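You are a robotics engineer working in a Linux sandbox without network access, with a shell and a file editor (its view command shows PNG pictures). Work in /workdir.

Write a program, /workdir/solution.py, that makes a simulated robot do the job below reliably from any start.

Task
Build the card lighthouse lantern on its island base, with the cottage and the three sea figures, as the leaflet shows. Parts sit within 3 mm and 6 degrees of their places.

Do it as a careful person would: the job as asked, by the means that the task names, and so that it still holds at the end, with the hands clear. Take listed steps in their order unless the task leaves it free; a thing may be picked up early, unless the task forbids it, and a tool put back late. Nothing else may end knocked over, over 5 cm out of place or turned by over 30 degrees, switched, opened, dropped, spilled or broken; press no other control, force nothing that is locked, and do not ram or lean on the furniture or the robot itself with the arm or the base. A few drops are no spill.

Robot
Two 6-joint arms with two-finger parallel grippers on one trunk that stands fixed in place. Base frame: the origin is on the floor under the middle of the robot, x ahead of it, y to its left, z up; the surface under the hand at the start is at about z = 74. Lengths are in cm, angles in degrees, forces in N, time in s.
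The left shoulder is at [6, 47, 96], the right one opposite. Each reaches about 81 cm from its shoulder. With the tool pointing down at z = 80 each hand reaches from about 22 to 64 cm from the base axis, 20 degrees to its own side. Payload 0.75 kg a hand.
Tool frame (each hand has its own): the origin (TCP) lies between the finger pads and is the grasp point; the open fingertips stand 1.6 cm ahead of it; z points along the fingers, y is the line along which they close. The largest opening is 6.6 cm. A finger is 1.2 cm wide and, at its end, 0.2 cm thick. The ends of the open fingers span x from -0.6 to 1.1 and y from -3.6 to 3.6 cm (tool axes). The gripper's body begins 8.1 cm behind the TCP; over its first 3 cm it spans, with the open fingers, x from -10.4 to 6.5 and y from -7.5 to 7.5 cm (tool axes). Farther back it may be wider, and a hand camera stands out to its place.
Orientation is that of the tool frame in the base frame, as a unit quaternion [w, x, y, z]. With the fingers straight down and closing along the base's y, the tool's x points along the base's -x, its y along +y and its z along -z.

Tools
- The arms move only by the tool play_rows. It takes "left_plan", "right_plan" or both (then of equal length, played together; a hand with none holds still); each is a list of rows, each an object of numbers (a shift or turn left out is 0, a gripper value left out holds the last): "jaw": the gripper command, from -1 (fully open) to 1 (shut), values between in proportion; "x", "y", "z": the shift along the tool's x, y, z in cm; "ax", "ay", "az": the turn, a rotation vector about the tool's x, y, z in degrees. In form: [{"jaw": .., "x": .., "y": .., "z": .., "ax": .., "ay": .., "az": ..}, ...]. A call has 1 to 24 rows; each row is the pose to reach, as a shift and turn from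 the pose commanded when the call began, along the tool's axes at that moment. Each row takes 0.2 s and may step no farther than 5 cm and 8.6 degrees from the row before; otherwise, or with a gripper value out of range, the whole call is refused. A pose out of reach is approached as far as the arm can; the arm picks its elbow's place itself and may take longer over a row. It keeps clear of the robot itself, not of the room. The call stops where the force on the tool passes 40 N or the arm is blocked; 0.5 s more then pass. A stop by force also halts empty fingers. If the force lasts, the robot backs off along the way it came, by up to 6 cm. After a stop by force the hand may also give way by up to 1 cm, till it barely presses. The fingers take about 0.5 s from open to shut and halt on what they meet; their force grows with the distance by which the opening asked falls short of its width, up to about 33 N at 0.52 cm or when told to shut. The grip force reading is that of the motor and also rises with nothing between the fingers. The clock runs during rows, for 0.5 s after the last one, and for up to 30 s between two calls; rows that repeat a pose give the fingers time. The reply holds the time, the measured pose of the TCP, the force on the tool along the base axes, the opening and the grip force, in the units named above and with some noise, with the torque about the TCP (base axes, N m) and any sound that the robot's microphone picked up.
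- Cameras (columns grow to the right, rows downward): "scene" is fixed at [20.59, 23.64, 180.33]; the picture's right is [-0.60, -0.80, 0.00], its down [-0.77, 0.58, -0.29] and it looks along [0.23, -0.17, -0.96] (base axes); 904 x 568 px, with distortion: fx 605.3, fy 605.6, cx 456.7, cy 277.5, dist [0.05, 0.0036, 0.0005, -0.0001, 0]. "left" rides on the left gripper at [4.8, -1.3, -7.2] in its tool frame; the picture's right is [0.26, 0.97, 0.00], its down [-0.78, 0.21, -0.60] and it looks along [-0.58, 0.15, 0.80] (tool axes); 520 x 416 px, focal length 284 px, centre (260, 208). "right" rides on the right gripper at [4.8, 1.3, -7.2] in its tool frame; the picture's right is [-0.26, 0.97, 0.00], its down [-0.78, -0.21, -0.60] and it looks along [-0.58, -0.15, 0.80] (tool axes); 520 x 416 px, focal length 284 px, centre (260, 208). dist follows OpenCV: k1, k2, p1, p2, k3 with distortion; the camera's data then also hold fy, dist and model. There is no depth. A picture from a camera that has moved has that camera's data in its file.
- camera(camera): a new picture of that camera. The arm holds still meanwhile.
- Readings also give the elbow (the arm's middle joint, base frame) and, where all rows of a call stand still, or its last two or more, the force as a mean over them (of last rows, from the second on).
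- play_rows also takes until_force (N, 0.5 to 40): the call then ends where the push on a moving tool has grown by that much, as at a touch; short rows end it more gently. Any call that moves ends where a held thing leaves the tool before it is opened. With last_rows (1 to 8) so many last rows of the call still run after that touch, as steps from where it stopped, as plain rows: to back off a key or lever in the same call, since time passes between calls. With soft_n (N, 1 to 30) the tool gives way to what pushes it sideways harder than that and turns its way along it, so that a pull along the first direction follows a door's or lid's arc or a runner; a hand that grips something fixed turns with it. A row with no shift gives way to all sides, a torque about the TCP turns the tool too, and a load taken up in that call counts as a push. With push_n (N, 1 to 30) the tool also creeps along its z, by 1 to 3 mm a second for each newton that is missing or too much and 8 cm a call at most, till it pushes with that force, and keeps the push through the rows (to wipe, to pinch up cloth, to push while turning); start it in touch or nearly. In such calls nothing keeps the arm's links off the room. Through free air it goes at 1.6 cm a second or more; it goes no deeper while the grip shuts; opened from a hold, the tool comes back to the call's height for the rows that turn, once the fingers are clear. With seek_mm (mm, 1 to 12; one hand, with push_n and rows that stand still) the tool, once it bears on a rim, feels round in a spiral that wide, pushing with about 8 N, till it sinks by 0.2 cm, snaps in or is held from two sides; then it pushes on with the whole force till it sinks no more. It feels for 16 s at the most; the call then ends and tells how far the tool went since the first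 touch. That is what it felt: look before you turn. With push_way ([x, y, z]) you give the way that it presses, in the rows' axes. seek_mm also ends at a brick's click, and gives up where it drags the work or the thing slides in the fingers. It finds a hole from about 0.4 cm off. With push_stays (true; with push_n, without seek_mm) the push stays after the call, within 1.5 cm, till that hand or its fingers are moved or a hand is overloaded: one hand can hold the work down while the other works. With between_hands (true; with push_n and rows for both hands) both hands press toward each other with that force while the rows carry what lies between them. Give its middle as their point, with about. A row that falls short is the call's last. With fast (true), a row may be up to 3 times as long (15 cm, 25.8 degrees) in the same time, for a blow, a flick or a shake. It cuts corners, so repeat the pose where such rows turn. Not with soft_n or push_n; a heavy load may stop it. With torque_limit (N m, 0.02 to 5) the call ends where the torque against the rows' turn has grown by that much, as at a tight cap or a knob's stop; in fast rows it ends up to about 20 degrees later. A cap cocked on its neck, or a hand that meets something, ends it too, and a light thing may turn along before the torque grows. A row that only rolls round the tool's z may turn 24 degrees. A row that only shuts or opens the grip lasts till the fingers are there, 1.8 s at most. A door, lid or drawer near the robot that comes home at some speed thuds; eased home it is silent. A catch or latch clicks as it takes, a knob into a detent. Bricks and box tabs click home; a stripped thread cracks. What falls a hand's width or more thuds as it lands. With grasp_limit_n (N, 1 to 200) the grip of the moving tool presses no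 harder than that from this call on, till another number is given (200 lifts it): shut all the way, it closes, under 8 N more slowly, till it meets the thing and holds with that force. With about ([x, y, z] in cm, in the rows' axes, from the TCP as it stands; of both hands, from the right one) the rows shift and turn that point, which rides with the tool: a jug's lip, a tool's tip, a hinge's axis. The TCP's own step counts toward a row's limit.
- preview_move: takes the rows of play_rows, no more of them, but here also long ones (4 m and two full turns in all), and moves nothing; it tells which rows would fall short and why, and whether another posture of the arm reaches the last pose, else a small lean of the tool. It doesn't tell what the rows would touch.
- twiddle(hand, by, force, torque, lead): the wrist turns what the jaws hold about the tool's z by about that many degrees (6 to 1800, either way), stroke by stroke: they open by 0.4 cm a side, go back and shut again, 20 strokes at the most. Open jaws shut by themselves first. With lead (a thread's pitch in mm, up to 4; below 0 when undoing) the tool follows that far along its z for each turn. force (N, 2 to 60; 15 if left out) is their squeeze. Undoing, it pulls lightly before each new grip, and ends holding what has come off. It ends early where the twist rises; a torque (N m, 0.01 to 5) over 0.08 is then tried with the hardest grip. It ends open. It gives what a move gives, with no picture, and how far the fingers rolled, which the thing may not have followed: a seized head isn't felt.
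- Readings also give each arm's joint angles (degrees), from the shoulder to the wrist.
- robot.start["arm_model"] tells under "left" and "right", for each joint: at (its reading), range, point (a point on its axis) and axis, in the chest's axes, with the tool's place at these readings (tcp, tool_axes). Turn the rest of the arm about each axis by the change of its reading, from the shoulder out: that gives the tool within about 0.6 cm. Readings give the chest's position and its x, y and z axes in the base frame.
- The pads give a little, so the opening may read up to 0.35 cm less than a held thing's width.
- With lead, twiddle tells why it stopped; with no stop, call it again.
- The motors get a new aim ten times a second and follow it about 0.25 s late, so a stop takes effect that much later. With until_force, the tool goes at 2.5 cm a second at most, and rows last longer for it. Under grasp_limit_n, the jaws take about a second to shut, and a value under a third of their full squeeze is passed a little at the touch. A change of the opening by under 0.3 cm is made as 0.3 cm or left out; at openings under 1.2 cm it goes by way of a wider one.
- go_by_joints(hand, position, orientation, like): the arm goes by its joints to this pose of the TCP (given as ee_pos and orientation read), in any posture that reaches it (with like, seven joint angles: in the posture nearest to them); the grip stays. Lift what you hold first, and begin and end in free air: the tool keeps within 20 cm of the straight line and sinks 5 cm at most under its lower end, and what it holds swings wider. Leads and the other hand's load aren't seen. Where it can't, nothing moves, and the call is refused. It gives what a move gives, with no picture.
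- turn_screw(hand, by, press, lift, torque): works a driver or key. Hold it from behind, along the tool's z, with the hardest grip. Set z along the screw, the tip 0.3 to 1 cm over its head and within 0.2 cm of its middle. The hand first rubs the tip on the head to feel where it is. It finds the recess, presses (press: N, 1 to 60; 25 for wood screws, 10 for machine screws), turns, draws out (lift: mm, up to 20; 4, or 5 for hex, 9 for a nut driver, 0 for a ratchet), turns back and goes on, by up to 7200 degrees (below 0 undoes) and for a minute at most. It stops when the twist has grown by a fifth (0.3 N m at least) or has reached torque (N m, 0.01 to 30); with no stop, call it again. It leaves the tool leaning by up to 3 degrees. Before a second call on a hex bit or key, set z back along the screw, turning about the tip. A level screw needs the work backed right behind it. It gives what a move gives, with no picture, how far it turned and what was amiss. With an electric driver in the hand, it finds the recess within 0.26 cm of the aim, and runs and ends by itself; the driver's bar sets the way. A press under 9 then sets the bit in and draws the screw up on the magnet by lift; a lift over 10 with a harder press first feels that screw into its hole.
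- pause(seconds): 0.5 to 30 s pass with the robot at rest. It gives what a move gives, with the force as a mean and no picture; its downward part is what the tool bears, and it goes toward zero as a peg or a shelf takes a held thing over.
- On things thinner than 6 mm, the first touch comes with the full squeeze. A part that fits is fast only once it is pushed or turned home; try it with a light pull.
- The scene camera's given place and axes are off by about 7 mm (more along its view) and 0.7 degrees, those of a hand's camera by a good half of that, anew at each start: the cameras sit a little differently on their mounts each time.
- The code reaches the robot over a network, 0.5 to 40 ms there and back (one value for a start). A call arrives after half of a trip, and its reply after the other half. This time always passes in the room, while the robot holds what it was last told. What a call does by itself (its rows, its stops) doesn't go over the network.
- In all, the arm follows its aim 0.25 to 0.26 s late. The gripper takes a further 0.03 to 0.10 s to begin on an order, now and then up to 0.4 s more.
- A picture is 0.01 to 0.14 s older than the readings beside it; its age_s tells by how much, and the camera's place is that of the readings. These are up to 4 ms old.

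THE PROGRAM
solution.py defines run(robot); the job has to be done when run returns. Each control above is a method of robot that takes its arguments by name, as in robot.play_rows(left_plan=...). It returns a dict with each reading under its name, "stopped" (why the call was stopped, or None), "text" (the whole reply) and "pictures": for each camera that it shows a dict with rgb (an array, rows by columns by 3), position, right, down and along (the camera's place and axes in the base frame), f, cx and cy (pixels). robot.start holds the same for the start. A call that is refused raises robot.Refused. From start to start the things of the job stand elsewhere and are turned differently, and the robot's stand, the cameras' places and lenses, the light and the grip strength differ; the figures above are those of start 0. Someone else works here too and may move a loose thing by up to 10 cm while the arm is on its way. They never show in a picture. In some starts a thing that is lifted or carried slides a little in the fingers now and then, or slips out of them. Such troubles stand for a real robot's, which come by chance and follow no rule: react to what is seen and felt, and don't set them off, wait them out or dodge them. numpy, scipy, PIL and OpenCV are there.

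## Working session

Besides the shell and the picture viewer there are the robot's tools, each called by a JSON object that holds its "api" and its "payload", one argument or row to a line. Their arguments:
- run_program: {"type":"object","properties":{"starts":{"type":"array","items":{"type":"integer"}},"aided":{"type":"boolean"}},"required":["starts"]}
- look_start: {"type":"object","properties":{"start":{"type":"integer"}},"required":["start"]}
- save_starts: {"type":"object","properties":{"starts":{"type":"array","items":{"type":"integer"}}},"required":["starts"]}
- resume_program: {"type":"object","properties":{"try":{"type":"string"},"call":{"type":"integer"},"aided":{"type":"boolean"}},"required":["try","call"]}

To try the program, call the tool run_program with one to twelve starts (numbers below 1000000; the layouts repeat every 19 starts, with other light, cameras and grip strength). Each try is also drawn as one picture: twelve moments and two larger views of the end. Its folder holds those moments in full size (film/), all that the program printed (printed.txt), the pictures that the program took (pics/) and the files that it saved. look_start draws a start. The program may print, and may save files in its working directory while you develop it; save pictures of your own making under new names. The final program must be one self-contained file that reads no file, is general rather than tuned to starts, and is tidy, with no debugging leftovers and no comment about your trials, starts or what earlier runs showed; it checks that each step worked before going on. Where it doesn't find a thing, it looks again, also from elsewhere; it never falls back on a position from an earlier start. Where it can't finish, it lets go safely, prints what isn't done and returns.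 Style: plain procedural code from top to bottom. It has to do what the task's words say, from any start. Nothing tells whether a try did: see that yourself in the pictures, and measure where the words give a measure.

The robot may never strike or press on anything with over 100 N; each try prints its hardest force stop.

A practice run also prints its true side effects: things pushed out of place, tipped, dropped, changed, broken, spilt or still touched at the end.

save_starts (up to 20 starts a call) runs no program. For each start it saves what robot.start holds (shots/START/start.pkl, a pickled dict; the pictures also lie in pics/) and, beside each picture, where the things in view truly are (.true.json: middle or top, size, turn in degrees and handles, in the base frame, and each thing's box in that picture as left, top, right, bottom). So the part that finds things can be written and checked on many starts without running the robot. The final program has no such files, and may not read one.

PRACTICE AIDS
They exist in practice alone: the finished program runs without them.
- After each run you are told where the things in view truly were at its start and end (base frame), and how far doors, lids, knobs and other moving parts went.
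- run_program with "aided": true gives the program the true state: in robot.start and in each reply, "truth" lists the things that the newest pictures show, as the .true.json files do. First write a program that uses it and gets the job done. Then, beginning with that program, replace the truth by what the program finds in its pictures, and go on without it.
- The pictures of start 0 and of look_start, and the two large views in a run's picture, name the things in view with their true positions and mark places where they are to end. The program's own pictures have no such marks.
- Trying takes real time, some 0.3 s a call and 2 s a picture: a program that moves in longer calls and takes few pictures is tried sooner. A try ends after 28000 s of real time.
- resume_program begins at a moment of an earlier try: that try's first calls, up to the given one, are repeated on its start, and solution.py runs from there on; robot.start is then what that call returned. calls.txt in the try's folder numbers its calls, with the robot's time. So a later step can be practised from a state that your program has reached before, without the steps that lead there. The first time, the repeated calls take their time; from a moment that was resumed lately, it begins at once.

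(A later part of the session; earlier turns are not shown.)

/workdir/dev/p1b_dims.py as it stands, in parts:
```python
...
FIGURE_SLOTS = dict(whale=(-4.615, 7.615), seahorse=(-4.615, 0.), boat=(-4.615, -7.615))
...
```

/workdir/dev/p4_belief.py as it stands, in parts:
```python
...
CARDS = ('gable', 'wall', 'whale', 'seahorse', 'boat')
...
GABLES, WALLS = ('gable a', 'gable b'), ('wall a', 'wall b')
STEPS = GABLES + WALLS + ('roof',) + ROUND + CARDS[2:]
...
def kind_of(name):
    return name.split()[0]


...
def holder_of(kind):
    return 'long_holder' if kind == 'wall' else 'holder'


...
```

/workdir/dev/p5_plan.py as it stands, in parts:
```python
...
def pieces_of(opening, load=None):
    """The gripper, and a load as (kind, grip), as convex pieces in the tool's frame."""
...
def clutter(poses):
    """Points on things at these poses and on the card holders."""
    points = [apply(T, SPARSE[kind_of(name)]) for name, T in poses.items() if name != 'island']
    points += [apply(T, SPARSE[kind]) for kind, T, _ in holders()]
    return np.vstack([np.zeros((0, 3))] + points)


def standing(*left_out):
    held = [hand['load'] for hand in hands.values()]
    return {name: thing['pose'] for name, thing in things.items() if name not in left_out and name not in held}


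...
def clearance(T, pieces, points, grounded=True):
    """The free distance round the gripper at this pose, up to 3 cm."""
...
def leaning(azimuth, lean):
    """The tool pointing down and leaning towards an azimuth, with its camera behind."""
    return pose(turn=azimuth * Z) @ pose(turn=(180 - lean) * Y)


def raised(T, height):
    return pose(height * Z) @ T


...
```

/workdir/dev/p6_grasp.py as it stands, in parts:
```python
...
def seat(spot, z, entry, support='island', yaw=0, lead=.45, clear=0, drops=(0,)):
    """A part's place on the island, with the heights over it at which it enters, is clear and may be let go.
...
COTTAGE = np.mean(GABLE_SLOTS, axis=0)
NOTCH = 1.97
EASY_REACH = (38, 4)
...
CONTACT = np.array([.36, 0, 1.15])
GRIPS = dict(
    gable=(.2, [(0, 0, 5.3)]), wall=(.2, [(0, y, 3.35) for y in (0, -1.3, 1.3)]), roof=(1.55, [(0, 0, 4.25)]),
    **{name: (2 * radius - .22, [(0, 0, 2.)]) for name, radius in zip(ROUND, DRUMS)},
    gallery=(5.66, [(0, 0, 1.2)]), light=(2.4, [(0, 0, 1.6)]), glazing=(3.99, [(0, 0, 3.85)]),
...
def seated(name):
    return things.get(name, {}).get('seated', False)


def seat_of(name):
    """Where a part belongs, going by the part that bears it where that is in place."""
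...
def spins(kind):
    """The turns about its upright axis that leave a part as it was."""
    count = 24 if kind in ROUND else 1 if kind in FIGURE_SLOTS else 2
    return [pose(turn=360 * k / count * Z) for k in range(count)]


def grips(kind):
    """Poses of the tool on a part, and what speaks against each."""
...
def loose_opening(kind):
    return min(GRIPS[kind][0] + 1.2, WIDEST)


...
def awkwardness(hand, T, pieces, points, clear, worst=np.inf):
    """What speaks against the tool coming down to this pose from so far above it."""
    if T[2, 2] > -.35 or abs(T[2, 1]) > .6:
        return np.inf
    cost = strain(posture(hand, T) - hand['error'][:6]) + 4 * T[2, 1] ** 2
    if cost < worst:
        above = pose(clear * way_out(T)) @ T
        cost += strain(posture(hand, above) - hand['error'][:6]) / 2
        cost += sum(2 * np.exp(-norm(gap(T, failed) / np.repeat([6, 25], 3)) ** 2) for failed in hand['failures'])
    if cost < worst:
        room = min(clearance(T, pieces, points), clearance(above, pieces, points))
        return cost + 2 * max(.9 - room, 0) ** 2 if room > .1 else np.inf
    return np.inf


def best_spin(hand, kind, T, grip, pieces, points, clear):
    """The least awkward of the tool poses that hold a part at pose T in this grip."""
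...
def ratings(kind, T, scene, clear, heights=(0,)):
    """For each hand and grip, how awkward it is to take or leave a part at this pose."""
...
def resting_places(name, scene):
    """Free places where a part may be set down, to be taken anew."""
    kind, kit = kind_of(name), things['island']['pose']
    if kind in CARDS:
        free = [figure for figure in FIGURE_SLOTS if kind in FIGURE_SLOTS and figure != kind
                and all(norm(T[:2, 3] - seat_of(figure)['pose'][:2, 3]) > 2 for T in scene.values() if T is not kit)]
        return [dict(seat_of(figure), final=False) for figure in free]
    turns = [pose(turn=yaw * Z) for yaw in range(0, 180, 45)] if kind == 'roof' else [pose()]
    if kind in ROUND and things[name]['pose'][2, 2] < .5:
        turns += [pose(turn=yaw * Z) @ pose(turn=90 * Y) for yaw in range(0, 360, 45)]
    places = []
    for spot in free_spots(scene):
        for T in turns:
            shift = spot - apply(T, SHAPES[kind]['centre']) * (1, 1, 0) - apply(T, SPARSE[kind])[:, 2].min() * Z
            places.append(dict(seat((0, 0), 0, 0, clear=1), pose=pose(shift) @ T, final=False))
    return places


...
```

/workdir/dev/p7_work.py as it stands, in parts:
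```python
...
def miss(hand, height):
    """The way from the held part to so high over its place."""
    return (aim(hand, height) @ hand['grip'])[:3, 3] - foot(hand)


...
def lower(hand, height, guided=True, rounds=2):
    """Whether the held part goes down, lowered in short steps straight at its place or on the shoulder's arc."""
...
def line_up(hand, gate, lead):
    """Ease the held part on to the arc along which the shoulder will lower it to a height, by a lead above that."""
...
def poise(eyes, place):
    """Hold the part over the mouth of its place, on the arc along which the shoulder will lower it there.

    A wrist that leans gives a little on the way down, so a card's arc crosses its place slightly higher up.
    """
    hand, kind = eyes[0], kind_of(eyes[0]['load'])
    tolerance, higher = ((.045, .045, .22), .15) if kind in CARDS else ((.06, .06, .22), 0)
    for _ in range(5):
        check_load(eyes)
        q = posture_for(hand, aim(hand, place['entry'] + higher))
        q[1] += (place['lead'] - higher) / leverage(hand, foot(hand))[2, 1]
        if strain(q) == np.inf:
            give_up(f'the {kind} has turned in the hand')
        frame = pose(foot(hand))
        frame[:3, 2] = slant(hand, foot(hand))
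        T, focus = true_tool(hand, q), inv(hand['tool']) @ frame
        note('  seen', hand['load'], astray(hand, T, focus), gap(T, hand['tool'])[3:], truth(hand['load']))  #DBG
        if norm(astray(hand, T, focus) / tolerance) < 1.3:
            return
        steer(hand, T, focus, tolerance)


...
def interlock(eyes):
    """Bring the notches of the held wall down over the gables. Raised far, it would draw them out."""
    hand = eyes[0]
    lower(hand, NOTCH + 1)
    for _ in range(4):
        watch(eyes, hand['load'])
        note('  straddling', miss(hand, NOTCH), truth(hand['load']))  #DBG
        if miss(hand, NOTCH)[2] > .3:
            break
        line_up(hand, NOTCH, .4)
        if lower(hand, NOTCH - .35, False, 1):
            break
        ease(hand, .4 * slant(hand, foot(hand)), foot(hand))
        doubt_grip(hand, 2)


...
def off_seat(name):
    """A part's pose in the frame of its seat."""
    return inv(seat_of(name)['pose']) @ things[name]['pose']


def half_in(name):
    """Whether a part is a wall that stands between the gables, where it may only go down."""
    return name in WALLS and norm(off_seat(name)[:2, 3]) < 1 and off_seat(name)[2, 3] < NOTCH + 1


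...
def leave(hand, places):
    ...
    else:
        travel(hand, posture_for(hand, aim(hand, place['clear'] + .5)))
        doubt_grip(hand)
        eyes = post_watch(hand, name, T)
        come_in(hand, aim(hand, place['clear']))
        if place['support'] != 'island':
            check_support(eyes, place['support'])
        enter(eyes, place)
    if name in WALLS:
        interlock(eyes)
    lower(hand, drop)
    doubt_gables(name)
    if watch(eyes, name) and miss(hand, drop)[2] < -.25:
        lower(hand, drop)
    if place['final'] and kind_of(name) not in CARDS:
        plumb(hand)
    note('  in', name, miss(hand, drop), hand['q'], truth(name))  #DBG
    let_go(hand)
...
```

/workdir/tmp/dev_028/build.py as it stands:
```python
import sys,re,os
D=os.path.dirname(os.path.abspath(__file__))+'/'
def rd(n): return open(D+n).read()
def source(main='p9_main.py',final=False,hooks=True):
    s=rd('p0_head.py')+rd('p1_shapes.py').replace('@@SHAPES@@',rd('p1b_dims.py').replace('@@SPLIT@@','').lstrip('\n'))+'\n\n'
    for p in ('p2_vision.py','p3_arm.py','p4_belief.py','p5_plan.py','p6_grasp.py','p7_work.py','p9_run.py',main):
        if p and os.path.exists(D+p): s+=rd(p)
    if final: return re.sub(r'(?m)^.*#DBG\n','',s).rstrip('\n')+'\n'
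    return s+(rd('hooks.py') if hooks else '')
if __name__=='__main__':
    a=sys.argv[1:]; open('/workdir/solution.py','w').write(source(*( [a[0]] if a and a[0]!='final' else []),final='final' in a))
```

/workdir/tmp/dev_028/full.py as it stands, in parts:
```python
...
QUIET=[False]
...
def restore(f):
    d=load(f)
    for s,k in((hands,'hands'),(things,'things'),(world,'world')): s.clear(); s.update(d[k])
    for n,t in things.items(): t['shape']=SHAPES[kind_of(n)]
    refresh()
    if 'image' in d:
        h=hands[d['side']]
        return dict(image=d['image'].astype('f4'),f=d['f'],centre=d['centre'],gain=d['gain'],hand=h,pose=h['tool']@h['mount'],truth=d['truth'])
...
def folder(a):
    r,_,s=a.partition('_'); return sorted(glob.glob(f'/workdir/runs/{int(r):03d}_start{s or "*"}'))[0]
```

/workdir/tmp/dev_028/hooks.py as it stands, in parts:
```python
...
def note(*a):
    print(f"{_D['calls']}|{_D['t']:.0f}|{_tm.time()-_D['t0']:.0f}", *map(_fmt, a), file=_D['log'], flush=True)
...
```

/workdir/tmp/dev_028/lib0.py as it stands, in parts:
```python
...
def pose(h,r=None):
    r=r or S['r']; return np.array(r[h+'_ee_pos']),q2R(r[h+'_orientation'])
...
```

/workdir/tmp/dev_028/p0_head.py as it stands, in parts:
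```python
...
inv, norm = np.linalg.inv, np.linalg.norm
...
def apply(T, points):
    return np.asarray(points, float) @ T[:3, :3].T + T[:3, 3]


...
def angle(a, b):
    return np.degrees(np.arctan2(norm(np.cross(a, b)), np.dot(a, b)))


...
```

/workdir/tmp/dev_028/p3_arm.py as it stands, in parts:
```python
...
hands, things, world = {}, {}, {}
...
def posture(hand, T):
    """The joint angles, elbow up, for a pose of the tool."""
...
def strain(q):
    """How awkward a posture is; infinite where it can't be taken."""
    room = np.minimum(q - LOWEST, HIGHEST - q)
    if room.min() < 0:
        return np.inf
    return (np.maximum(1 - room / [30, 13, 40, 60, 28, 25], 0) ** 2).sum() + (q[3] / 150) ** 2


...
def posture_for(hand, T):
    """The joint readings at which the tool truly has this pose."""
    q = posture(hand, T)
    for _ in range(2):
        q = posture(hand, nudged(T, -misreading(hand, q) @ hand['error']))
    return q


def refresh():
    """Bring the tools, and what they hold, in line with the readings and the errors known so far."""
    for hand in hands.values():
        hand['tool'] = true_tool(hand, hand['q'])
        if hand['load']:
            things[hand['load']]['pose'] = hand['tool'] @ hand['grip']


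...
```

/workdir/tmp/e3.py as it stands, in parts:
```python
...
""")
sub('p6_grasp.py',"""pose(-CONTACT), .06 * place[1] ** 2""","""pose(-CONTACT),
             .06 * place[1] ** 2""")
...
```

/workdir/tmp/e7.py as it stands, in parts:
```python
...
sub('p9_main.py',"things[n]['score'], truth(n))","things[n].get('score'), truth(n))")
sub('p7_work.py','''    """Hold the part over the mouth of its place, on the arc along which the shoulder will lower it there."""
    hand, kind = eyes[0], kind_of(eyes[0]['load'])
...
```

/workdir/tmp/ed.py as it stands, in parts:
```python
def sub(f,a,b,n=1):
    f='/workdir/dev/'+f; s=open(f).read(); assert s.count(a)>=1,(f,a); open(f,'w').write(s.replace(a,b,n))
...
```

```bash
cd /workdir; export OMP_NUM_THREADS=1; cat > tmp/t2.py <<'E'
import sys; sys.path.insert(0,'/workdir/dev')
from full import *
QUIET[0]=True
restore(folder(sys.argv[1])+'/s%03d.pk'%int(sys.argv[2])); name=sys.argv[3]; kind=kind_of(name)
for h in hands.values(): h['load']=None; h['failures']=[]
goal=seat_of(name); scene=standing(name); pieces, points = pieces_of(loose_opening(kind)), clutter(scene)
first=ratings(kind,things[name]['pose'],scene,4)
print(goal['pose'][:3,3],hands['right']['error'])
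rows=[]
for s,h in enumerate(hands.values()):
    for k,(g,c) in enumerate(grips(kind)):
        for d in (0,.7,1.4,1.7):
            cost,T=best_spin(h,kind,raised(goal['pose'],d),g,pieces,points,goal['clear']-d)
            if cost<np.inf: rows.append((cost+.2*d+c/2+first[s,k],h['side'],round(angle(-Z,g[:3,2])),apply(g,CONTACT)[1],d,cost,first[s,k],posture_for(h,T),posture_for(h,raised(T,5-d)),clearance(T,pieces,points)))
for r in sorted(rows,key=lambda r:r[0])[:25]: print(*map(_f:=lambda x:('%.2f'%x if isinstance(x,float) else x),r))
E
grep -n "PLAN wall a" -B8 runs/030_start65/log.txt | grep PIC | tail -1;  python tmp/t2.py 30_65 24 "wall a"; python tmp/t2.py 30_57 25 "wall a" | head -12
```

```text
260-106|208|505 PIC 26 left [0.88 0.86 0.89]
[56.76 -3.28 76.46] [-0.99 -0.09  0.28  2.7  -0.68  0.6  -0.01  0.    0.01 -0.22 -1.17  0.05 -0.03 -0.06  0.01  0.11  0.11  0.06]
2.80 right 45 1.30 1.70 1.77 0.44 [ 32.73  70.17  27.21  39.85  63.13 -72.5 ] [ 32.73  67.92  25.4   38.52  66.15 -69.48] 0.6883774
3.03 right 50 1.30 1.70 1.87 0.53 [ 31.68  67.88  34.42  47.67  59.24 -80.18] [ 31.68  64.95  33.9   46.13  61.48 -77.13] 0.3414383
3.11 right 45 1.30 1.40 2.14 0.44 [ 32.73  70.44  27.25  39.95  62.9  -72.73] [ 32.73  67.92  25.4   38.52  66.15 -69.48] 0.43875885
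3.36 right 40 0.00 1.70 2.55 0.31 [ 32.8   69.48  26.24  34.07  66.06 -68.95] [ 32.8   67.86  23.17  32.91  69.85 -65.95] 0.21281052
3.56 right 40 -1.30 1.70 2.65 0.36 [ 33.42  73.49  19.04  33.08  68.27 113.66] [ 33.42  74.24  11.22  31.65  74.07 117.95] 0.42613983
4.15 right 40 -1.30 1.40 3.30 0.36 [ 33.42  73.69  19.21  33.17  67.97 113.43] [ 33.42  74.24  11.22  31.65  74.07 117.95] 0.16718292
[56.28 -2.37 76.47] [-0.44 -0.01  0.59  0.23  1.78 -0.77 -0.01 -0.02  0.09  0.19  0.17  0.26 -0.03  0.02  0.02  0.09  0.22  0.05]
2.84 right 45 1.30 1.70 1.78 0.46 [ 32.25  64.61  38.27  44.62  56.14 -75.69] [ 32.24  61.88  37.3   43.08  58.8  -72.69] 0.7352829
2.97 right 50 1.30 1.70 1.78 0.55 [ 31.18  63.55  43.07  52.54  53.59 -83.12] [ 31.18  60.46  42.76  50.76  55.69 -79.91] 0.3932495
3.10 right 45 1.30 1.40 2.10 0.46 [ 32.25  64.89  38.29  44.75  55.93 -75.94] [ 32.24  61.88  37.3   43.08  58.8  -72.69] 0.48566437
3.32 right 40 0.00 1.70 2.49 0.32 [ 32.32  63.68  37.74  38.4   58.53 -71.61] [ 32.32  61.26  36.17  37.09  61.68 -68.82] 0.2544403
3.61 right 50 1.30 1.40 2.48 0.55 [ 31.18  63.86  43.04  52.69  53.42 -83.39] [ 31.18  60.46  42.76  50.76  55.69 -79.91] 0.13007355
3.73 right 45 -1.30 1.70 2.68 0.46 [ 31.82  64.2   40.06  45.32  55.46 102.81] [ 31.82  61.33  39.35  43.77  58.01 105.77] 0.12893677
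```

```bash
cd /workdir; grep -n -E "FOUND|FORGET|outlook|PLAN|TROUBLE" runs/030_start62/log.txt | cut -c1-150 | head -80; echo; grep -h FORGET runs/02[3-9]*/log.txt runs/030*/log.txt -H | sed 's/runs.//; s/.log.txt:[0-9|]*//' | cut -c1-120
```

```text
123:27|87|291 FOUND island [52.15 -2.14 75.99] [-0.00 0.01 -0.12] None None
124:27|87|291 FOUND roof [33.70 -4.24 77.35] [-0.18 0.08 135.49] 0.85 ([34.0, -4.2, 77.4], 46.0, 0)
125:27|87|291 FOUND glazing [72.58 28.53 75.95] [0.62 0.08 0.12] 0.67 ([72.8, 28.7, 76.0], -64.0, 0)
126:27|87|291 FOUND dome [39.85 5.02 76.78] [-1.05 -0.63 0.00] 0.79 ([40.2, 5.1, 76.8], 0.0, 0)
127:27|87|291 FOUND drum3 [61.44 30.63 76.46] [-0.30 -0.32 -0.27] 0.81 ([61.7, 30.8, 76.5], -175.0, 0)
128:27|87|291 FOUND drum5 [51.88 14.26 76.51] [-0.58 -0.77 2.07] 0.91 ([52.2, 14.4, 76.5], -132.0, 0)
129:27|87|291 FOUND gable a [60.01 -21.12 78.52] [-0.47 -0.99 -0.38] 0.89 ([60.5, -21.0, 78.5], -90.0, 90)
130:27|87|291 FOUND drum2 [39.78 14.51 76.50] [0.09 -0.05 -1.49] 0.93 ([40.1, 14.6, 76.5], 115.0, 0)
131:27|87|291 FOUND gallery [32.11 25.22 75.87] [-0.05 -0.51 -1.73] 0.97 ([32.4, 25.3, 75.9], -87.0, 0)
132:27|87|291 FOUND drum1 [47.42 32.84 76.10] [-11.05 -0.31 -1.58] 0.82 ([47.7, 33.0, 76.1], -108.0, 11)
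133:27|87|291 FOUND drum4 [30.20 12.05 76.17] [-0.21 -15.28 0.45] 0.95 ([30.5, 12.1, 76.2], -101.0, 15)
134:27|87|291 FOUND gable b [60.07 -30.63 78.44] [-0.12 -0.45 -0.05] 0.89 ([60.5, -30.5, 78.5], -90.0, 90)
135:27|87|291 FOUND whale [44.59 -21.29 77.28] [-0.30 0.02 -0.31] 0.84 ([45.0, -21.2, 77.2], -90.0, 90)
136:27|87|291 FOUND wall a [52.59 -20.53 76.95] [0.15 -0.31 -0.06] 0.88 ([53.0, -20.4, 76.9], -90.0, 90)
137:27|87|291 FOUND wall b [52.57 -30.51 76.95] [-0.22 -0.20 -0.23] 0.83 ([53.0, -30.4, 76.9], -90.0, 90)
138:27|87|291 FOUND seahorse [44.57 -30.58 78.13] [0.06 -0.11 -0.11] 0.90 ([45.0, -30.5, 78.1], -90.0, 90)
139:27|87|291 FOUND boat [36.60 -22.17 78.18] [-1.08 0.05 0.02] 0.93 None
140:27|87|291 FOUND light [33.70 38.74 75.51] [0.13 0.20 -0.04] 0.68 ([34.0, 38.8, 75.5], 33.0, 0)
141:27|87|291   outlook roof 0.41
142:27|87|293   outlook drum1 0.23
143:27|87|296   outlook drum2 0.25
144:27|87|299   outlook drum3 0.31
145:27|87|302   outlook drum4 0.26
146:27|87|306   outlook drum5 0.38
147:27|87|311   outlook gallery 0.54
148:27|87|313   outlook light 1.07
149:27|87|314   outlook glazing 0.66
150:27|87|318   outlook dome 0.61
151:27|87|318 PLAN gable a 0.53 right 35.00 True [54.53 -4.59 75.47]
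229:80|166|430 PLAN gable b 0.43 right 25.00 True [54.51 -10.11 75.47]
303:132|236|516 PLAN wall a 1.43 right 40.00 True [56.44 -7.35 76.47]
404:183|296|610 PLAN wall b 0.61 right 25.00 True [52.60 -7.34 76.47]
505:235|359|708 PLAN roof 0.41 right 30.00 True [54.52 -7.35 80.12]
576:275|410|765 PLAN drum1 0.23 left 30.00 True [54.36 4.07 76.47]
637:318|470|827 PLAN drum2 0.26 left 30.00 True [54.39 4.09 79.08]
723:365|525|907 PLAN drum3 0.32 left 30.00 True [54.41 4.11 81.68]
805:408|574|984 PLAN drum4 0.27 left 30.00 True [54.39 4.14 84.28]
887:451|627|1059 PLAN drum5 0.38 left 35.00 True [54.37 4.13 86.87]
966:491|675|1125 PLAN gallery 0.49 left 35.00 True [54.35 4.16 89.46]
1041:535|730|1213 PLAN light 0.98 left 35.00 True [54.34 4.17 90.36]
1116:579|791|1300 PLAN glazing 0.67 left 40.00 True [54.36 4.20 90.35]
1126:586|803|1308 FORGET glazing [72.58 28.53 75.92] ([81.1, 26.9, 76.0], -68.0, 0)
1130:586|803|1318 TROUBLE things by the glazing are not where they were
1131:586|803|1320 PLAN glazing inf left 175.00 True [54.36 4.19 90.35]
1132:586|803|1320 TROUBLE the glazing cannot be reached
1133:586|803|1322 PLAN glazing inf left 175.00 True [54.36 4.19 90.35]
1134:586|803|1322 TROUBLE the glazing cannot be reached
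1135:586|803|1324 PLAN glazing inf left 175.00 True [54.36 4.19 90.35]
1136:586|803|1324 TROUBLE the glazing cannot be reached
1137:586|803|1327 PLAN glazing inf left 175.00 True [54.36 4.19 90.35]
1138:586|803|1327 TROUBLE the glazing cannot be reached
1139:586|803|1329 PLAN glazing inf left 175.00 True [54.36 4.19 90.35]
1140:586|803|1329 TROUBLE the glazing cannot be reached
1141:586|803|1331 PLAN glazing inf left 175.00 True [54.36 4.19 90.35]
1142:586|803|1331 TROUBLE the glazing cannot be reached
1143:586|803|1332 PLAN glazing inf left 175.00 True [54.36 4.19 90.35]
1144:586|803|1332 TROUBLE the glazing cannot be reached
1145:586|803|1334 PLAN glazing inf left 175.00 True [54.36 4.19 90.35]
1146:586|803|1334 TROUBLE the glazing cannot be reached

023_start23 FORGET roof [32.79 -14.85 77.67] ([32.9, -7.8, 77.4], -2.0, 0)
023_start25 FORGET roof [49.55 -12.43 81.02] ([49.9, -12.2, 81.0], -89.0, 21)
023_start32 FORGET drum3 [54.77 4.53 83.25] ([50.7, 17.4, 76.5], 24.0, 0)
023_start32 FORGET drum3 [54.77 4.53 83.25] ([53.0, 11.8, 77.4], -13.0, 94)
023_start32 FORGET drum3 [54.77 4.53 83.25] ([51.6, 12.0, 77.4], 2.0, 95)
023_start32 FORGET drum3 [44.67 18.26 77.49] ([42.1, 15.3, 76.5], -18.0, 180)
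023_start32 FORGET drum3 [54.77 4.53 83.25] ([51.8, 11.3, 77.4], 23.0, 129)
023_start32 FORGET drum3 [44.67 18.26 77.49] ([42.1, 15.4, 76.5], 0.0, 180)
026_start32 FORGET light [66.85 26.19 75.47] ([67.0, 26.0, 75.2], -83.0, 90)
027_start32 FORGET light [66.66 26.11 75.64] ([67.0, 26.0, 75.2], -83.0, 90)
028_start33 FORGET drum4 [39.85 6.40 76.57] ([36.6, 13.9, 76.5], 160.0, 0)
028_start34 FORGET drum1 [59.79 18.21 76.49] ([57.7, 22.1, 76.5], -92.0, 0)
029_start40 FORGET drum2 [46.52 26.65 76.52] ([44.4, 20.4, 76.5], 21.0, 0)
029_start44 FORGET roof [27.76 -16.74 77.46] ([29.8, -18.0, 77.2], 90.0, 3)
029_start52 FORGET drum1 [59.72 15.66 76.54] ([59.8, 21.7, 76.5], 166.0, 0)
030_start62 FORGET glazing [72.58 28.53 75.92] ([81.1, 26.9, 76.0], -68.0, 0)
030_start65 FORGET wall a [36.36 -7.94 77.07] ([36.4, -6.9, 76.9], 121.0, 90)
030_start69 FORGET drum1 [38.46 -13.05 76.49] ([38.2, -8.1, 76.5], 166.0, 0)
030_start70 FORGET light [66.75 25.65 75.12] ([67.0, 26.0, 75.2], -83.0, 90)
030_start72 FORGET glazing [49.80 39.35 75.97] ([59.1, 38.9, 76.0], 129.0, 0)
030_start75 FORGET dome [31.62 0.50 76.80] ([36.8, -1.0, 76.8], 128.0, 0)
```

```bash
cd /workdir; grep -H TROUBLE runs/02[3-9]*/log.txt runs/030*/log.txt | sed 's/runs.//; s/.log.txt:[0-9|]*//; s/start//' | cut -c1-90 | uniq -c; export OMP_NUM_THREADS=1; cat tmp/st3.py | head -30; python tmp/st3.py 029; python tmp/st3.py 030
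```

```text
      1 023_21 TROUBLE the glazing is not where it was put
      1 023_23 TROUBLE things by the roof are not where they were
      1 023_23 TROUBLE the roof is not seen in the hand
      1 023_25 TROUBLE the wall is not where it was put
      1 023_25 TROUBLE the roof is not where it was put
      1 023_25 TROUBLE things by the roof are not where they were
      6 023_25 TROUBLE the roof is not found
      1 023_28 TROUBLE the roof is not where it was put
      1 023_30 TROUBLE the roof is not where it was put
      6 023_32 TROUBLE the drum3 is not where it was put
      8 026_25 TROUBLE the drum2 is not found
      1 026_32 TROUBLE things by the light are not where they were
      7 026_32 TROUBLE the light cannot be reached
      1 027_32 TROUBLE things by the light are not where they were
      1 028_33 TROUBLE things by the drum4 are not where they were
      1 028_34 TROUBLE things by the drum1 are not where they were
      9 028_42 TROUBLE the whale cannot be reached
      1 029_40 TROUBLE things by the drum2 are not where they were
      1 029_44 TROUBLE things by the roof are not where they were
      1 029_52 TROUBLE things by the drum1 are not where they were
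      1 030_57 TROUBLE the wall is not where it was put
      8 030_57 TROUBLE the wall cannot be reached
      1 030_62 TROUBLE things by the glazing are not where they were
      8 030_62 TROUBLE the glazing cannot be reached
      9 030_65 TROUBLE the wall has turned in the hand
      1 030_69 TROUBLE the drum1 has turned in the hand
      2 030_69 TROUBLE the left hand was stopped: stopped (left hand): the force on the tool passe
      1 030_69 TROUBLE the drum1 has turned in the hand
      1 030_69 TROUBLE things by the drum1 are not where they were
      1 030_70 TROUBLE things by the light are not where they were
      1 030_72 TROUBLE things by the glazing are not where they were
      1 030_75 TROUBLE things by the drum4 are not where they were
import re,glob,sys,numpy as np,collections
np.set_printoptions(precision=2,suppress=True,linewidth=170)
S=collections.defaultdict(list); D=collections.defaultdict(list)
for f in sorted(glob.glob(f'runs/{int(sys.argv[1]):03d}_*/log.txt')):
    L=open(f).read().split('\n')
    for i,l in enumerate(L):
        if 'dipped' in l and ' seen ' in L[i-2]:
            n=l.split('dipped ')[1].split(' [')[0]; k=0
            while 'stir' in L[i+1+k]: k+=1
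            v=[np.array(x.split(),float) for x in re.findall(r'\[([^\]]*)\]',L[i-1])]
            S[n].append(k); D[n].append(np.r_[np.array(re.findall(r'\[([^\]]*)\]',l)[0].split(),float),v[1]])
for n in S: print(n.ljust(9),str(S[n]).ljust(40),np.mean(D[n],0),np.std(D[n],0)[:3])
gable a   [0, 0, 0, 2, 2, 0, 1, 0, 1, 0]           [-0.01 -0.01 -0.21 -0.01 -0.1   0.03 -0.06 -0.12  0.18] [0.05 0.06 0.2 ]
gable b   [1, 0, 0, 1, 1, 0, 1, 1, 0, 6]           [-0.01 -0.   -0.23 -0.01 -0.17  0.02 -0.06 -0.11  0.12] [0.04 0.05 0.16]
wall a    [0, 0, 1, 0, 0, 1, 0, 0, 0, 1]           [ 0.02  0.07  0.   -0.02 -0.01  0.02 -0.09 -0.11 -0.05] [0.06 0.06 0.17]
wall b    [0, 1, 2, 1, 1, 1, 1, 1, 1, 0]           [-0.04  0.03 -0.19 -0.01 -0.22  0.07 -0.08 -0.2  -0.02] [0.07 0.04 0.12]
roof      [0, 0, 0, 0, 0, 1, 0, 0, 6, 6, 0, 0]     [ 0.02  0.07 -0.04 -0.01 -0.04  0.03 -0.06 -0.09  0.11] [0.07 0.07 0.21]
drum1     [3, 0, 0, 1, 2, 0, 1, 2, 1, 1]           [ 0.04 -0.01 -0.18  0.   -0.17  0.05 -0.13 -0.08  0.07] [0.03 0.04 0.1 ]
drum2     [1, 1, 0, 1, 4, 0, 1, 1, 1, 3]           [ 0.02  0.01 -0.18  0.   -0.17  0.05 -0.11 -0.11  0.09] [0.03 0.04 0.1 ]
drum3     [1, 0, 1, 0, 1, 2, 4, 0, 0, 1]           [ 0.04 -0.01 -0.15 -0.01 -0.16  0.06 -0.09 -0.09  0.04] [0.05 0.04 0.07]
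drum4     [1, 1, 1, 1, 1, 1, 0, 1, 0, 1]           [ 0.05 -0.   -0.15 -0.01 -0.16  0.06 -0.07 -0.08  0.01] [0.04 0.04 0.15]
drum5     [4, 1, 1, 0, 0, 1, 0, 4, 1, 1]           [ 0.03 -0.   -0.15 -0.01 -0.18  0.08 -0.11 -0.06  0.05] [0.05 0.05 0.13]
gallery   [0, 1, 3, 1, 0, 4, 1, 0, 3, 1, 1]        [ 0.03  0.02 -0.23 -0.01 -0.2   0.08 -0.1  -0.14  0.09] [0.03 0.03 0.19]
light     [0, 1, 0, 0, 0, 0, 0, 1, 0, 1, 0]        [ 0.02  0.01 -0.15 -0.02 -0.07  0.05 -0.03 -0.1  -0.02] [0.04 0.04 0.24]
dome      [0, 1, 1, 0, 0, 0, 0, 1, 0, 1]           [ 0.03  0.04 -0.03 -0.02 -0.04  0.05 -0.09 -0.07  0.02] [0.04 0.03 0.13]
whale     [7, 9, 0, 7, 9, 6, 8, 4, 10, 7]          [-0.05  0.   -0.36 -0.01 -0.33  0.04  0.   -0.14 -0.1 ] [0.05 0.04 0.13]
seahorse  [1, 6, 0, 1, 1, 6, 7, 1, 6, 0]           [-0.02  0.01 -0.26 -0.01 -0.18 -0.03 -0.02 -0.07 -0.03] [0.06 0.06 0.18]
boat      [7, 7, 6, 7, 1, 0, 0, 7, 1, 1]           [-0.04 -0.01 -0.25 -0.01 -0.27  0.04 -0.   -0.2  -0.01] [0.07 0.05 0.13]
gable a   [0, 1, 10, 3, 1, 1, 1, 9, 1, 0]          [ 0.01  0.03 -0.31  0.01 -0.21  0.01 -0.12 -0.11  0.16] [0.05 0.04 0.14]
gable b   [7, 1, 5, 1, 1, 0, 1, 9, 2, 3]           [ 0.01  0.04 -0.3  -0.01 -0.26 -0.03 -0.07 -0.05  0.07] [0.02 0.03 0.09]
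wall a    [0, 0, 0, 0, 1, 1, 0, 0, 1]              [ 0.05  0.09 -0.1  -0.01 -0.09  0.07 -0.11 -0.09 -0.05] [0.05 0.06 0.25]
wall b    [1, 0, 0, 5, 1, 0, 1, 1]                 [-0.01  0.07 -0.23 -0.01 -0.23  0.14 -0.07 -0.2  -0.05] [0.04 0.04 0.14]
roof      [0, 0, 0, 1, 0, 3, 0, 0]                 [ 0.04  0.05 -0.03 -0.01 -0.04  0.05 -0.04 -0.09  0.15] [0.1  0.07 0.23]
drum1     [1, 1, 2, 3, 3, 4, 1, 1, 1]              [ 0.02  0.02 -0.23 -0.01 -0.21  0.04 -0.05 -0.09  0.04] [0.04 0.03 0.07]
drum2     [1, 2, 1, 2, 3, 0, 1, 1]                 [ 0.04  0.01 -0.31 -0.02 -0.2   0.05 -0.05 -0.04  0.05] [0.06 0.07 0.21]
drum3     [1, 1, 0, 0, 1, 0, 1, 0]                 [ 0.04  0.03 -0.16 -0.02 -0.1   0.03 -0.12 -0.03  0.04] [0.01 0.06 0.12]
drum4     [1, 0, 0, 0, 0, 3, 1, 1]                 [ 0.04 -0.03 -0.07 -0.01 -0.09  0.06 -0.06 -0.06  0.05] [0.05 0.05 0.21]
drum5     [1, 1, 1, 4, 0, 3, 1, 1]                 [ 0.02  0.03 -0.27 -0.01 -0.2   0.06 -0.08 -0.12  0.08] [0.06 0.05 0.19]
gallery   [0, 3, 4, 1, 4, 0, 3, 3]                 [ 0.02  0.02 -0.2  -0.   -0.18  0.06 -0.12 -0.12  0.16] [0.03 0.03 0.15]
light     [4, 0, 0, 1, 0, 0, 0, 3, 1]              [ 0.02  0.03 -0.13 -0.01 -0.14  0.05 -0.11 -0.07  0.07] [0.03 0.06 0.12]
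dome      [1, 0, 0, 0, 1, 0, 3]                    [ 0.03  0.   -0.15 -0.01 -0.1   0.04 -0.09 -0.01  0.04] [0.03 0.04 0.21]
whale     [2, 0, 8, 2, 1, 0, 7]                    [-0.03  0.03 -0.38 -0.01 -0.23  0.03  0.01 -0.15 -0.14] [0.06 0.06 0.22]
seahorse  [7, 1, 0, 1, 2, 0, 8]                    [ 0.02  0.04 -0.22 -0.01 -0.22  0.04 -0.01 -0.18 -0.07] [0.04 0.04 0.1 ]
boat      [7, 1, 1, 1, 1, 1, 1]                    [ 0.02  0.05 -0.21 -0.02 -0.21  0.   -0.01 -0.12 -0.02] [0.05 0.02 0.07]
```

```bash
cd /workdir; cp -r dev tmp/dev_030; cat > tmp/e8.py <<'E'
from ed import *
sub('p3_arm.py','''    return (np.maximum(1 - room / [30, 13, 40, 60, 28, 25], 0) ** 2).sum() + (q[3] / 150) ** 2''',
'''    nearness = np.maximum(1 - room / [30, 13, 40, 60, 28, 25], 0)
    return (nearness ** 2 + 3 * nearness ** 8).sum() + (q[3] / 150) ** 2''')
sub('p3_arm.py','''def refresh():''','''def strain_at(hand, T):
    """The strain with the tool at this pose, allowing for those errors of the arm that stay the same."""
    offsets, on_tool, at_base = np.split(hand['error'][:12], [6, 9])
    return strain(posture(hand, pose(-at_base) @ T @ pose(-on_tool)) - offsets)


def refresh():''')
sub('p6_grasp.py',"strain(posture(hand, T) - hand['error'][:6]) + 4","strain_at(hand, T) + 4")
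sub('p6_grasp.py',"strain(posture(hand, above) - hand['error'][:6]) / 2","strain_at(hand, above) / 2")
sub('p6_grasp.py',"""    gable=(.2, [(0, 0, 5.3)]), wall=(.2, [(0, y, 3.35) for y in (0, -1.3, 1.3)]), roof=(1.55, [(0, 0, 4.25)]),
""","""    gable=(.2, [(0, 0, 5.3)]), wall=(.2, [(0, y, 3.35) for y in (0, -1.3, 1.3, -2.4, 2.4)]),
    roof=(1.55, [(0, 0, 4.25)]),
""")
sub('p6_grasp.py',"NOTCH = 1.97","NOTCH = 2.3")
sub('p6_grasp.py','''        free = [figure for figure in FIGURE_SLOTS if kind in FIGURE_SLOTS and figure != kind
                and all(norm(T[:2, 3] - seat_of(figure)['pose'][:2, 3]) > 2 for T in scene.values() if T is not kit)]
        return [dict(seat_of(figure), final=False) for figure in free]
''','''        slots = [seat_of(figure) for figure in FIGURE_SLOTS if kind in FIGURE_SLOTS and figure != kind]
        slots += [dict(seat((0, 0), 0, .9), pose=T) for holder, T, _ in world['empty holders']
                  if holder == holder_of(kind)]
        return [dict(slot, final=False) for slot in slots
                if all(norm(T[:2, 3] - slot['pose'][:2, 3]) > 2 for T in scene.values() if T is not kit)]
''')
sub('p7_work.py','''    A wrist that leans gives a little on the way down, so a card's arc crosses its place slightly higher up.
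    """
    hand, kind = eyes[0], kind_of(eyes[0]['load'])
    tolerance, higher = ((.045, .045, .22), .15) if kind in CARDS else ((.06, .06, .22), 0)
''','''    A wrist that leans gives a little on the way down, so a figure's arc crosses its slot slightly higher up.
    """
    hand, kind = eyes[0], kind_of(eyes[0]['load'])
    tolerance, higher = (.045, .045, .22) if kind in CARDS else (.06, .06, .22), .15 * (kind in FIGURE_SLOTS)
''')
sub('p7_work.py','''    lower(hand, NOTCH + 1)
''','''    lower(hand, NOTCH + .7)
''')
sub('p7_work.py','''        if miss(hand, NOTCH)[2] > .3:
            break
        line_up(hand, NOTCH, .4)
        if lower(hand, NOTCH - .35, False, 1):
''','''        if miss(hand, NOTCH)[2] > .6:
            break
        line_up(hand, NOTCH, min(-miss(hand, NOTCH)[2], .6))
        if lower(hand, NOTCH - .65, False, 1):
''')
sub('p7_work.py',"off_seat(name)[2, 3] < NOTCH + 1","off_seat(name)[2, 3] < NOTCH + .7")
sub('p7_work.py','''    if name in WALLS:
        interlock(eyes)''','''    if name in WALLS and place['final']:
        interlock(eyes)''')
E
cd dev; PYTHONPATH=../tmp python ../tmp/e8.py; cd ..; export OMP_NUM_THREADS=1;  python tmp/t2.py 30_65 24 "wall a" | head -14; python tmp/t2.py 30_57 25 "wall a" | head -12; python tmp/t2.py 30_58 25 "wall a" | head -8
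```

```text
[56.76 -3.28 76.46] [-0.99 -0.09  0.28  2.7  -0.68  0.6  -0.01  0.    0.01 -0.22 -1.17  0.05 -0.03 -0.06  0.01  0.11  0.11  0.06]
5.72 right 50 1.30 1.70 4.56 0.53 [ 31.68  67.88  34.42  47.67  59.24 -80.18] [ 31.68  64.95  33.9   46.13  61.48 -77.13] 0.3414383
[56.28 -2.37 76.47] [-0.44 -0.01  0.59  0.23  1.78 -0.77 -0.01 -0.02  0.09  0.19  0.17  0.26 -0.03  0.02  0.02  0.09  0.22  0.05]
2.89 right 50 1.30 1.70 1.70 0.55 [ 31.18  63.55  43.07  52.54  53.59 -83.12] [ 31.18  60.46  42.76  50.76  55.69 -79.91] 0.3932495
3.06 right 45 1.30 1.70 2.00 0.46 [ 32.25  64.61  38.27  44.62  56.14 -75.69] [ 32.24  61.88  37.3   43.08  58.8  -72.69] 0.7352829
3.34 right 45 1.30 1.40 2.35 0.46 [ 32.25  64.89  38.29  44.75  55.93 -75.94] [ 32.24  61.88  37.3   43.08  58.8  -72.69] 0.48566437
3.55 right 50 1.30 1.40 2.41 0.55 [ 31.18  63.86  43.04  52.69  53.42 -83.39] [ 31.18  60.46  42.76  50.76  55.69 -79.91] 0.13007355
3.62 right 40 0.00 1.70 2.80 0.33 [ 32.32  63.68  37.74  38.4   58.53 -71.61] [ 32.32  61.26  36.17  37.09  61.68 -68.82] 0.2544403
3.82 right 45 -1.30 1.70 2.76 0.46 [ 31.82  64.2   40.06  45.32  55.46 102.81] [ 31.82  61.33  39.35  43.77  58.01 105.77] 0.12893677
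4.93 right 40 -1.30 1.70 4.00 0.38 [ 32.93  65.95  34.04  37.76  59.28 109.95] [ 32.93  63.55  32.47  36.51  62.44 112.66] 0.4763794
5.53 right 40 -1.30 1.40 4.66 0.38 [ 32.93  66.21  34.1   37.87  59.03 109.72] [ 32.93  63.55  32.47  36.51  62.44 112.66] 0.21743011
[56.25 -7.41 76.47] [-0.68 -0.01  0.16  0.5  -0.54  0.58 -0.03 -0.02  0.05 -1.01  0.25 -0.02 -0.03 -0.02  0.01  0.08  0.21  0.04]
1.62 right 45 1.30 1.70 0.59 0.44 [ 27.6   59.32  48.86  47.19  58.31 -84.76] [ 27.6   56.43  48.04  45.56  60.84 -81.61] 0.7351074
1.63 right 40 1.30 1.40 0.78 0.36 [ 28.81  60.44  44.75  40.    60.43 -78.36] [ 28.81  57.61  43.31  38.52  63.71 -75.25] 0.83278656
1.70 right 40 1.30 1.70 0.78 0.36 [ 28.81  60.18  44.69  39.88  60.67 -78.12] [ 28.81  57.61  43.31  38.52  63.71 -75.25] 0.7935295
1.83 right 35 0.00 1.70 1.14 0.24 [ 28.97  59.54  43.8   33.82  63.04 -74.26] [ 28.97  57.22  41.94  32.7   66.51 -71.69] 0.48797607
1.86 right 45 1.30 1.40 0.89 0.44 [ 27.6   59.61  48.88  47.33  58.1  -85.03] [ 27.6   56.43  48.04  45.56  60.84 -81.61] 0.48552322
1.93 right 40 -1.30 1.70 1.02 0.37 [ 28.35  59.91  46.07  40.37  60.12 100.65] [ 28.35  57.23  44.9   39.    63.06 103.49] 0.47621918
2.00 right 35 -1.30 1.70 1.19 0.29 [ 29.6   61.27  41.09  33.42  63.5  106.92] [ 29.6   58.97  39.25  32.34  66.97 109.44] 0.74524117
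```

```bash
cd /workdir; export OMP_NUM_THREADS=1; cat > tmp/t3.py <<'E'
import sys; sys.path.insert(0,'/workdir/dev')
import full
from full import *
QUIET[0]=True
restore(folder('30_65')+'/s024.pk'); name='wall a'; kind='wall'
for h in hands.values(): h['load']=None; h['failures']=[]
goal=seat_of(name); scene=standing(name); points=clutter(scene); h=hands['right']
for z,op,d in ((3.35,1.4,1.4),(3.55,1.4,1.4),(3.55,1.25,1.4),(3.55,.8,1.4),(3.55,1.25,1.6),(3.35,1.25,0)):
    pieces=pieces_of(op); rows=[]
    for y in (0,.7,1.3,1.6,1.9,2.2,3.3,3.45):
      for sy in (1,-1):
        for lean in range(-70,71,5):
            g=pose((0,y*sy,z))@leaning(90,lean)@pose(-CONTACT)
            for sp in spins(kind):
                T=raised(goal['pose'],d)@sp@g
                q=posture_for(h,T)
                if q[1]<70 and q[2]>27 and abs(q[5])<170 and abs(q[3])<150:
                    c=clearance(T,pieces,points)
                    if c>.1: rows.append((q[1],y*sy,lean,q[2],q[5],c))
    print(z,op,d); 
    for r in sorted(rows)[:4]: print('   ',np.array(r))
    for r in sorted(r for r in rows if abs(r[1])<3)[:3]: print('   *',np.array(r))
E
python tmp/t3.py
```

```text
3.35 1.4 1.4
    [ 60.36  -3.45  50.    50.29 -90.86   0.25]
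    [ 60.38   3.45 -50.    51.35  87.81   0.27]
    [ 60.49   3.45 -45.    48.33  94.58   0.28]
    [ 60.55  -3.3   50.    49.91 -90.59   0.15]
   * [ 68.58   0.7   45.    30.99 -74.6    0.11]
   * [ 68.92   1.6   50.    32.91 -79.56   0.22]
   * [ 69.7    1.9   50.    31.32 -78.66   0.37]
3.55 1.4 1.4
    [ 60.15  -3.45  50.    50.31 -90.68   0.18]
    [ 60.17   3.45 -50.    51.37  88.     0.18]
    [ 60.29   3.45 -45.    48.33  94.76   0.19]
    [ 60.34  -3.3   50.    49.93 -90.4    0.13]
   * [ 67.99   1.3   50.    34.41 -80.26   0.25]
   * [ 68.32   1.9   55.    36.57 -86.11   0.14]
   * [ 68.4    0.7   45.    30.97 -74.44   0.27]
3.55 1.25 1.4
    [ 60.15  -3.45  50.    50.31 -90.68   0.15]
    [ 60.17   3.45 -50.    51.37  88.     0.14]
    [ 60.29   3.45 -45.    48.33  94.76   0.17]
    [ 60.37  -3.45  55.    52.85 -97.4    0.13]
   * [ 67.99   1.3   50.    34.41 -80.26   0.25]
   * [ 68.32   1.9   55.    36.57 -86.11   0.14]
   * [ 68.4    0.7   45.    30.97 -74.44   0.27]
3.55 0.8 1.4
    [ 60.15  -3.45  50.    50.31 -90.68   0.15]
    [ 60.17   3.45 -50.    51.37  88.     0.14]
    [ 60.29   3.45 -45.    48.33  94.76   0.16]
    [ 60.37  -3.45  55.    52.85 -97.4    0.13]
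   * [ 67.99   1.3   50.    34.41 -80.26   0.25]
   * [ 68.32   1.9   55.    36.57 -86.11   0.14]
   * [ 68.4    0.7   45.    30.97 -74.44   0.27]
3.55 1.25 1.6
    [ 59.95  -3.45  50.    50.32 -90.49   0.11]
    [ 59.96   3.45 -50.    51.4   88.19   0.11]
    [ 60.14  -3.45  55.    52.89 -97.21   0.16]
    [ 60.29  -3.45  45.    46.91 -83.68   0.11]
   * [ 66.46   0.7   50.    37.1  -81.68   0.14]
   * [ 67.49   1.6   55.    37.88 -86.74   0.2 ]
   * [ 67.78   1.3   50.    34.43 -80.09   0.43]
3.35 1.25 0
    [ 61.88  -3.45  50.    50.06 -92.14   0.13]
    [ 61.94   3.45 -45.    48.21  93.39   0.14]
    [ 61.94   3.45 -50.    51.05  86.55   0.12]
    [ 62.1   -3.45  45.    46.89 -85.24   0.15]
```

```bash
cd /workdir; cat dev/build.py; cat tmp/ed.py; cat dev/p2_vision.py | head -60
```

```text
import sys,re,os
D=os.path.dirname(os.path.abspath(__file__))+'/'
def rd(n): return open(D+n).read()
def source(main='p9_main.py',final=False,hooks=True):
    s=rd('p0_head.py')+rd('p1_shapes.py').replace('@@SHAPES@@',rd('p1b_dims.py').replace('@@SPLIT@@','').lstrip('\n'))+'\n\n'
    for p in ('p2_vision.py','p3_arm.py','p4_belief.py','p5_plan.py','p6_grasp.py','p7_work.py','p9_run.py',main):
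        if p and os.path.exists(D+p): s+=rd(p)
    if final: return re.sub(r'(?m)^.*#DBG\n','',s).rstrip('\n')+'\n'
    return s+(rd('hooks.py') if hooks else '')
if __name__=='__main__':
    a=sys.argv[1:]; open('/workdir/solution.py','w').write(source(*( [a[0]] if a and a[0]!='final' else []),final='final' in a))
def sub(f,a,b,n=1):
    f='/workdir/dev/'+f; s=open(f).read(); assert s.count(a)>=1,(f,a); open(f,'w').write(s.replace(a,b,n))
def cut(f,a,b,new):
    f='/workdir/dev/'+f; s=open(f).read(); i=s.index(a); j=s.index(b,i+1) if b else len(s); open(f,'w').write(s[:i]+new+s[j:])
# ---------------------------------------------------------------- fitting shapes to pictures

OPPONENT = np.array([[1, -1, 0], [.5, .5, -1], [.2, .2, .2]], np.float32).T
PROFILE = np.arange(-3.75, 4, .5)
WINDOW = np.exp(-.5 * (PROFILE / 2.4) ** 2) / np.exp(-.5 * (PROFILE / 2.4) ** 2).sum()
SHADOWS = inv(.35 ** 2 + .25 ** 2 * np.eye(4))
SCATTER = np.random.default_rng(0).standard_normal((1200, 6))


def body(shape, T, name=None):
    return dict(shape=shape, pose=T, name=name)


def view_of(picture):
    """A picture as an ideal pinhole view, with the camera's pose as it is read."""
    image = picture['rgb']
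    centre = np.array([picture['cx'], picture['cy']]) - .5
    f = picture['f']
    if 'dist' in picture:
        given = np.array([[f, 0, centre[0]], [0, picture['fy'], centre[1]], [0, 0, 1]])
        ideal = np.array([[f, 0, centre[0]], [0, f, centre[1]], [0, 0, 1]])
        image = cv2.undistort(image, given, np.array(picture['dist'], float), None, ideal)
    T = pose(picture['position'])
    T[:3, :3] = Rotation.from_matrix(np.array([picture[k] for k in ('right', 'down', 'along')]).T).as_matrix()
    return dict(image=image.astype(np.float32), f=f, centre=centre, pose=T, gain=np.ones(3, np.float32))


def project(view, points):
    """Pixels and depths of points."""
    P = apply(inv(view['pose']), points)
    return P[..., :2] / np.maximum(P[..., 2:], .05) * view['f'] + view['centre'], P[..., 2]


def rays_at(view, pixels):
    slopes = (pixels - view['centre']) / view['f']
    return np.concatenate([slopes, np.ones_like(slopes[..., :1])], -1) @ view['pose'][:3, :3].T


def in_frame(view, pixels, margin):
    return ((pixels > margin) & (pixels < np.array(view['image'].shape[1::-1]) - 1 - margin)).all(-1)


def sample(image, pixels):
    grid = pixels.reshape(-1, pixels.shape[-2], 2).astype(np.float32)
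    found = cv2.remap(image, grid, None, cv2.INTER_LINEAR, borderMode=cv2.BORDER_REPLICATE)
    return found.reshape(pixels.shape[:-1] + image.shape[2:])


def cast(view, pixels, bodies):
    """What the bodies would show at these pixels: depth, colour, paint and the body's number."""
    rays = rays_at(view, pixels).reshape(-1, 3)
    near, shade = np.full(len(rays), 1e-3), np.ones(len(rays), np.float32)
    paint, owner = np.zeros(len(rays), int), np.full(len(rays), -1)
    for k, b in enumerate(bodies):
        shape, R = b['shape'], b['pose'][:3, :3]
        eye, local = (view['pose'][:3, 3] - b['pose'][:3, 3]) @ R, rays @ R
        to = shape['centre'] - eye
        close = np.flatnonzero(unit(local) @ to >= np.sqrt(to @ to - shape['radius'] ** 2)
                               if norm(to) > shape['radius'] else near)
        if not len(close):
```

```bash
cd /workdir; cat > tmp/e9.py <<'E'
from ed import *
sub('p6_grasp.py',"wall=(.2, [(0, y, 3.35) for y in (0, -1.3, 1.3, -2.4, 2.4)])","wall=(.2, [(0, y, 3.5) for y in (0, -1.3, 1.3, -1.9, 1.9)])")
sub('build.py',"return s+(rd('hooks.py') if hooks else '')","return s+(rd('hooks.py')+(rd('extra.py') if os.path.exists(D+'extra.py') else '') if hooks else '')")
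E
cd dev; PYTHONPATH=../tmp python ../tmp/e9.py; cat > extra.py <<'E'

def undone():
    return [name for name in STEPS[:5] if not seated(name)]
def look_over(): pass
def make_room(turn): pass
_leave=leave; _once=set()
def leave(hand, places):
    name=hand['load']
    if name in ('gable b','wall b') and name not in _once:
        _once.add(name); places=resting_places(name, standing())[::-1]; note('FORCED',len(places))
    _leave(hand, places)
E
cd ..; python dev/build.py; python tmp/undef.py
```

```text
unused _os
```

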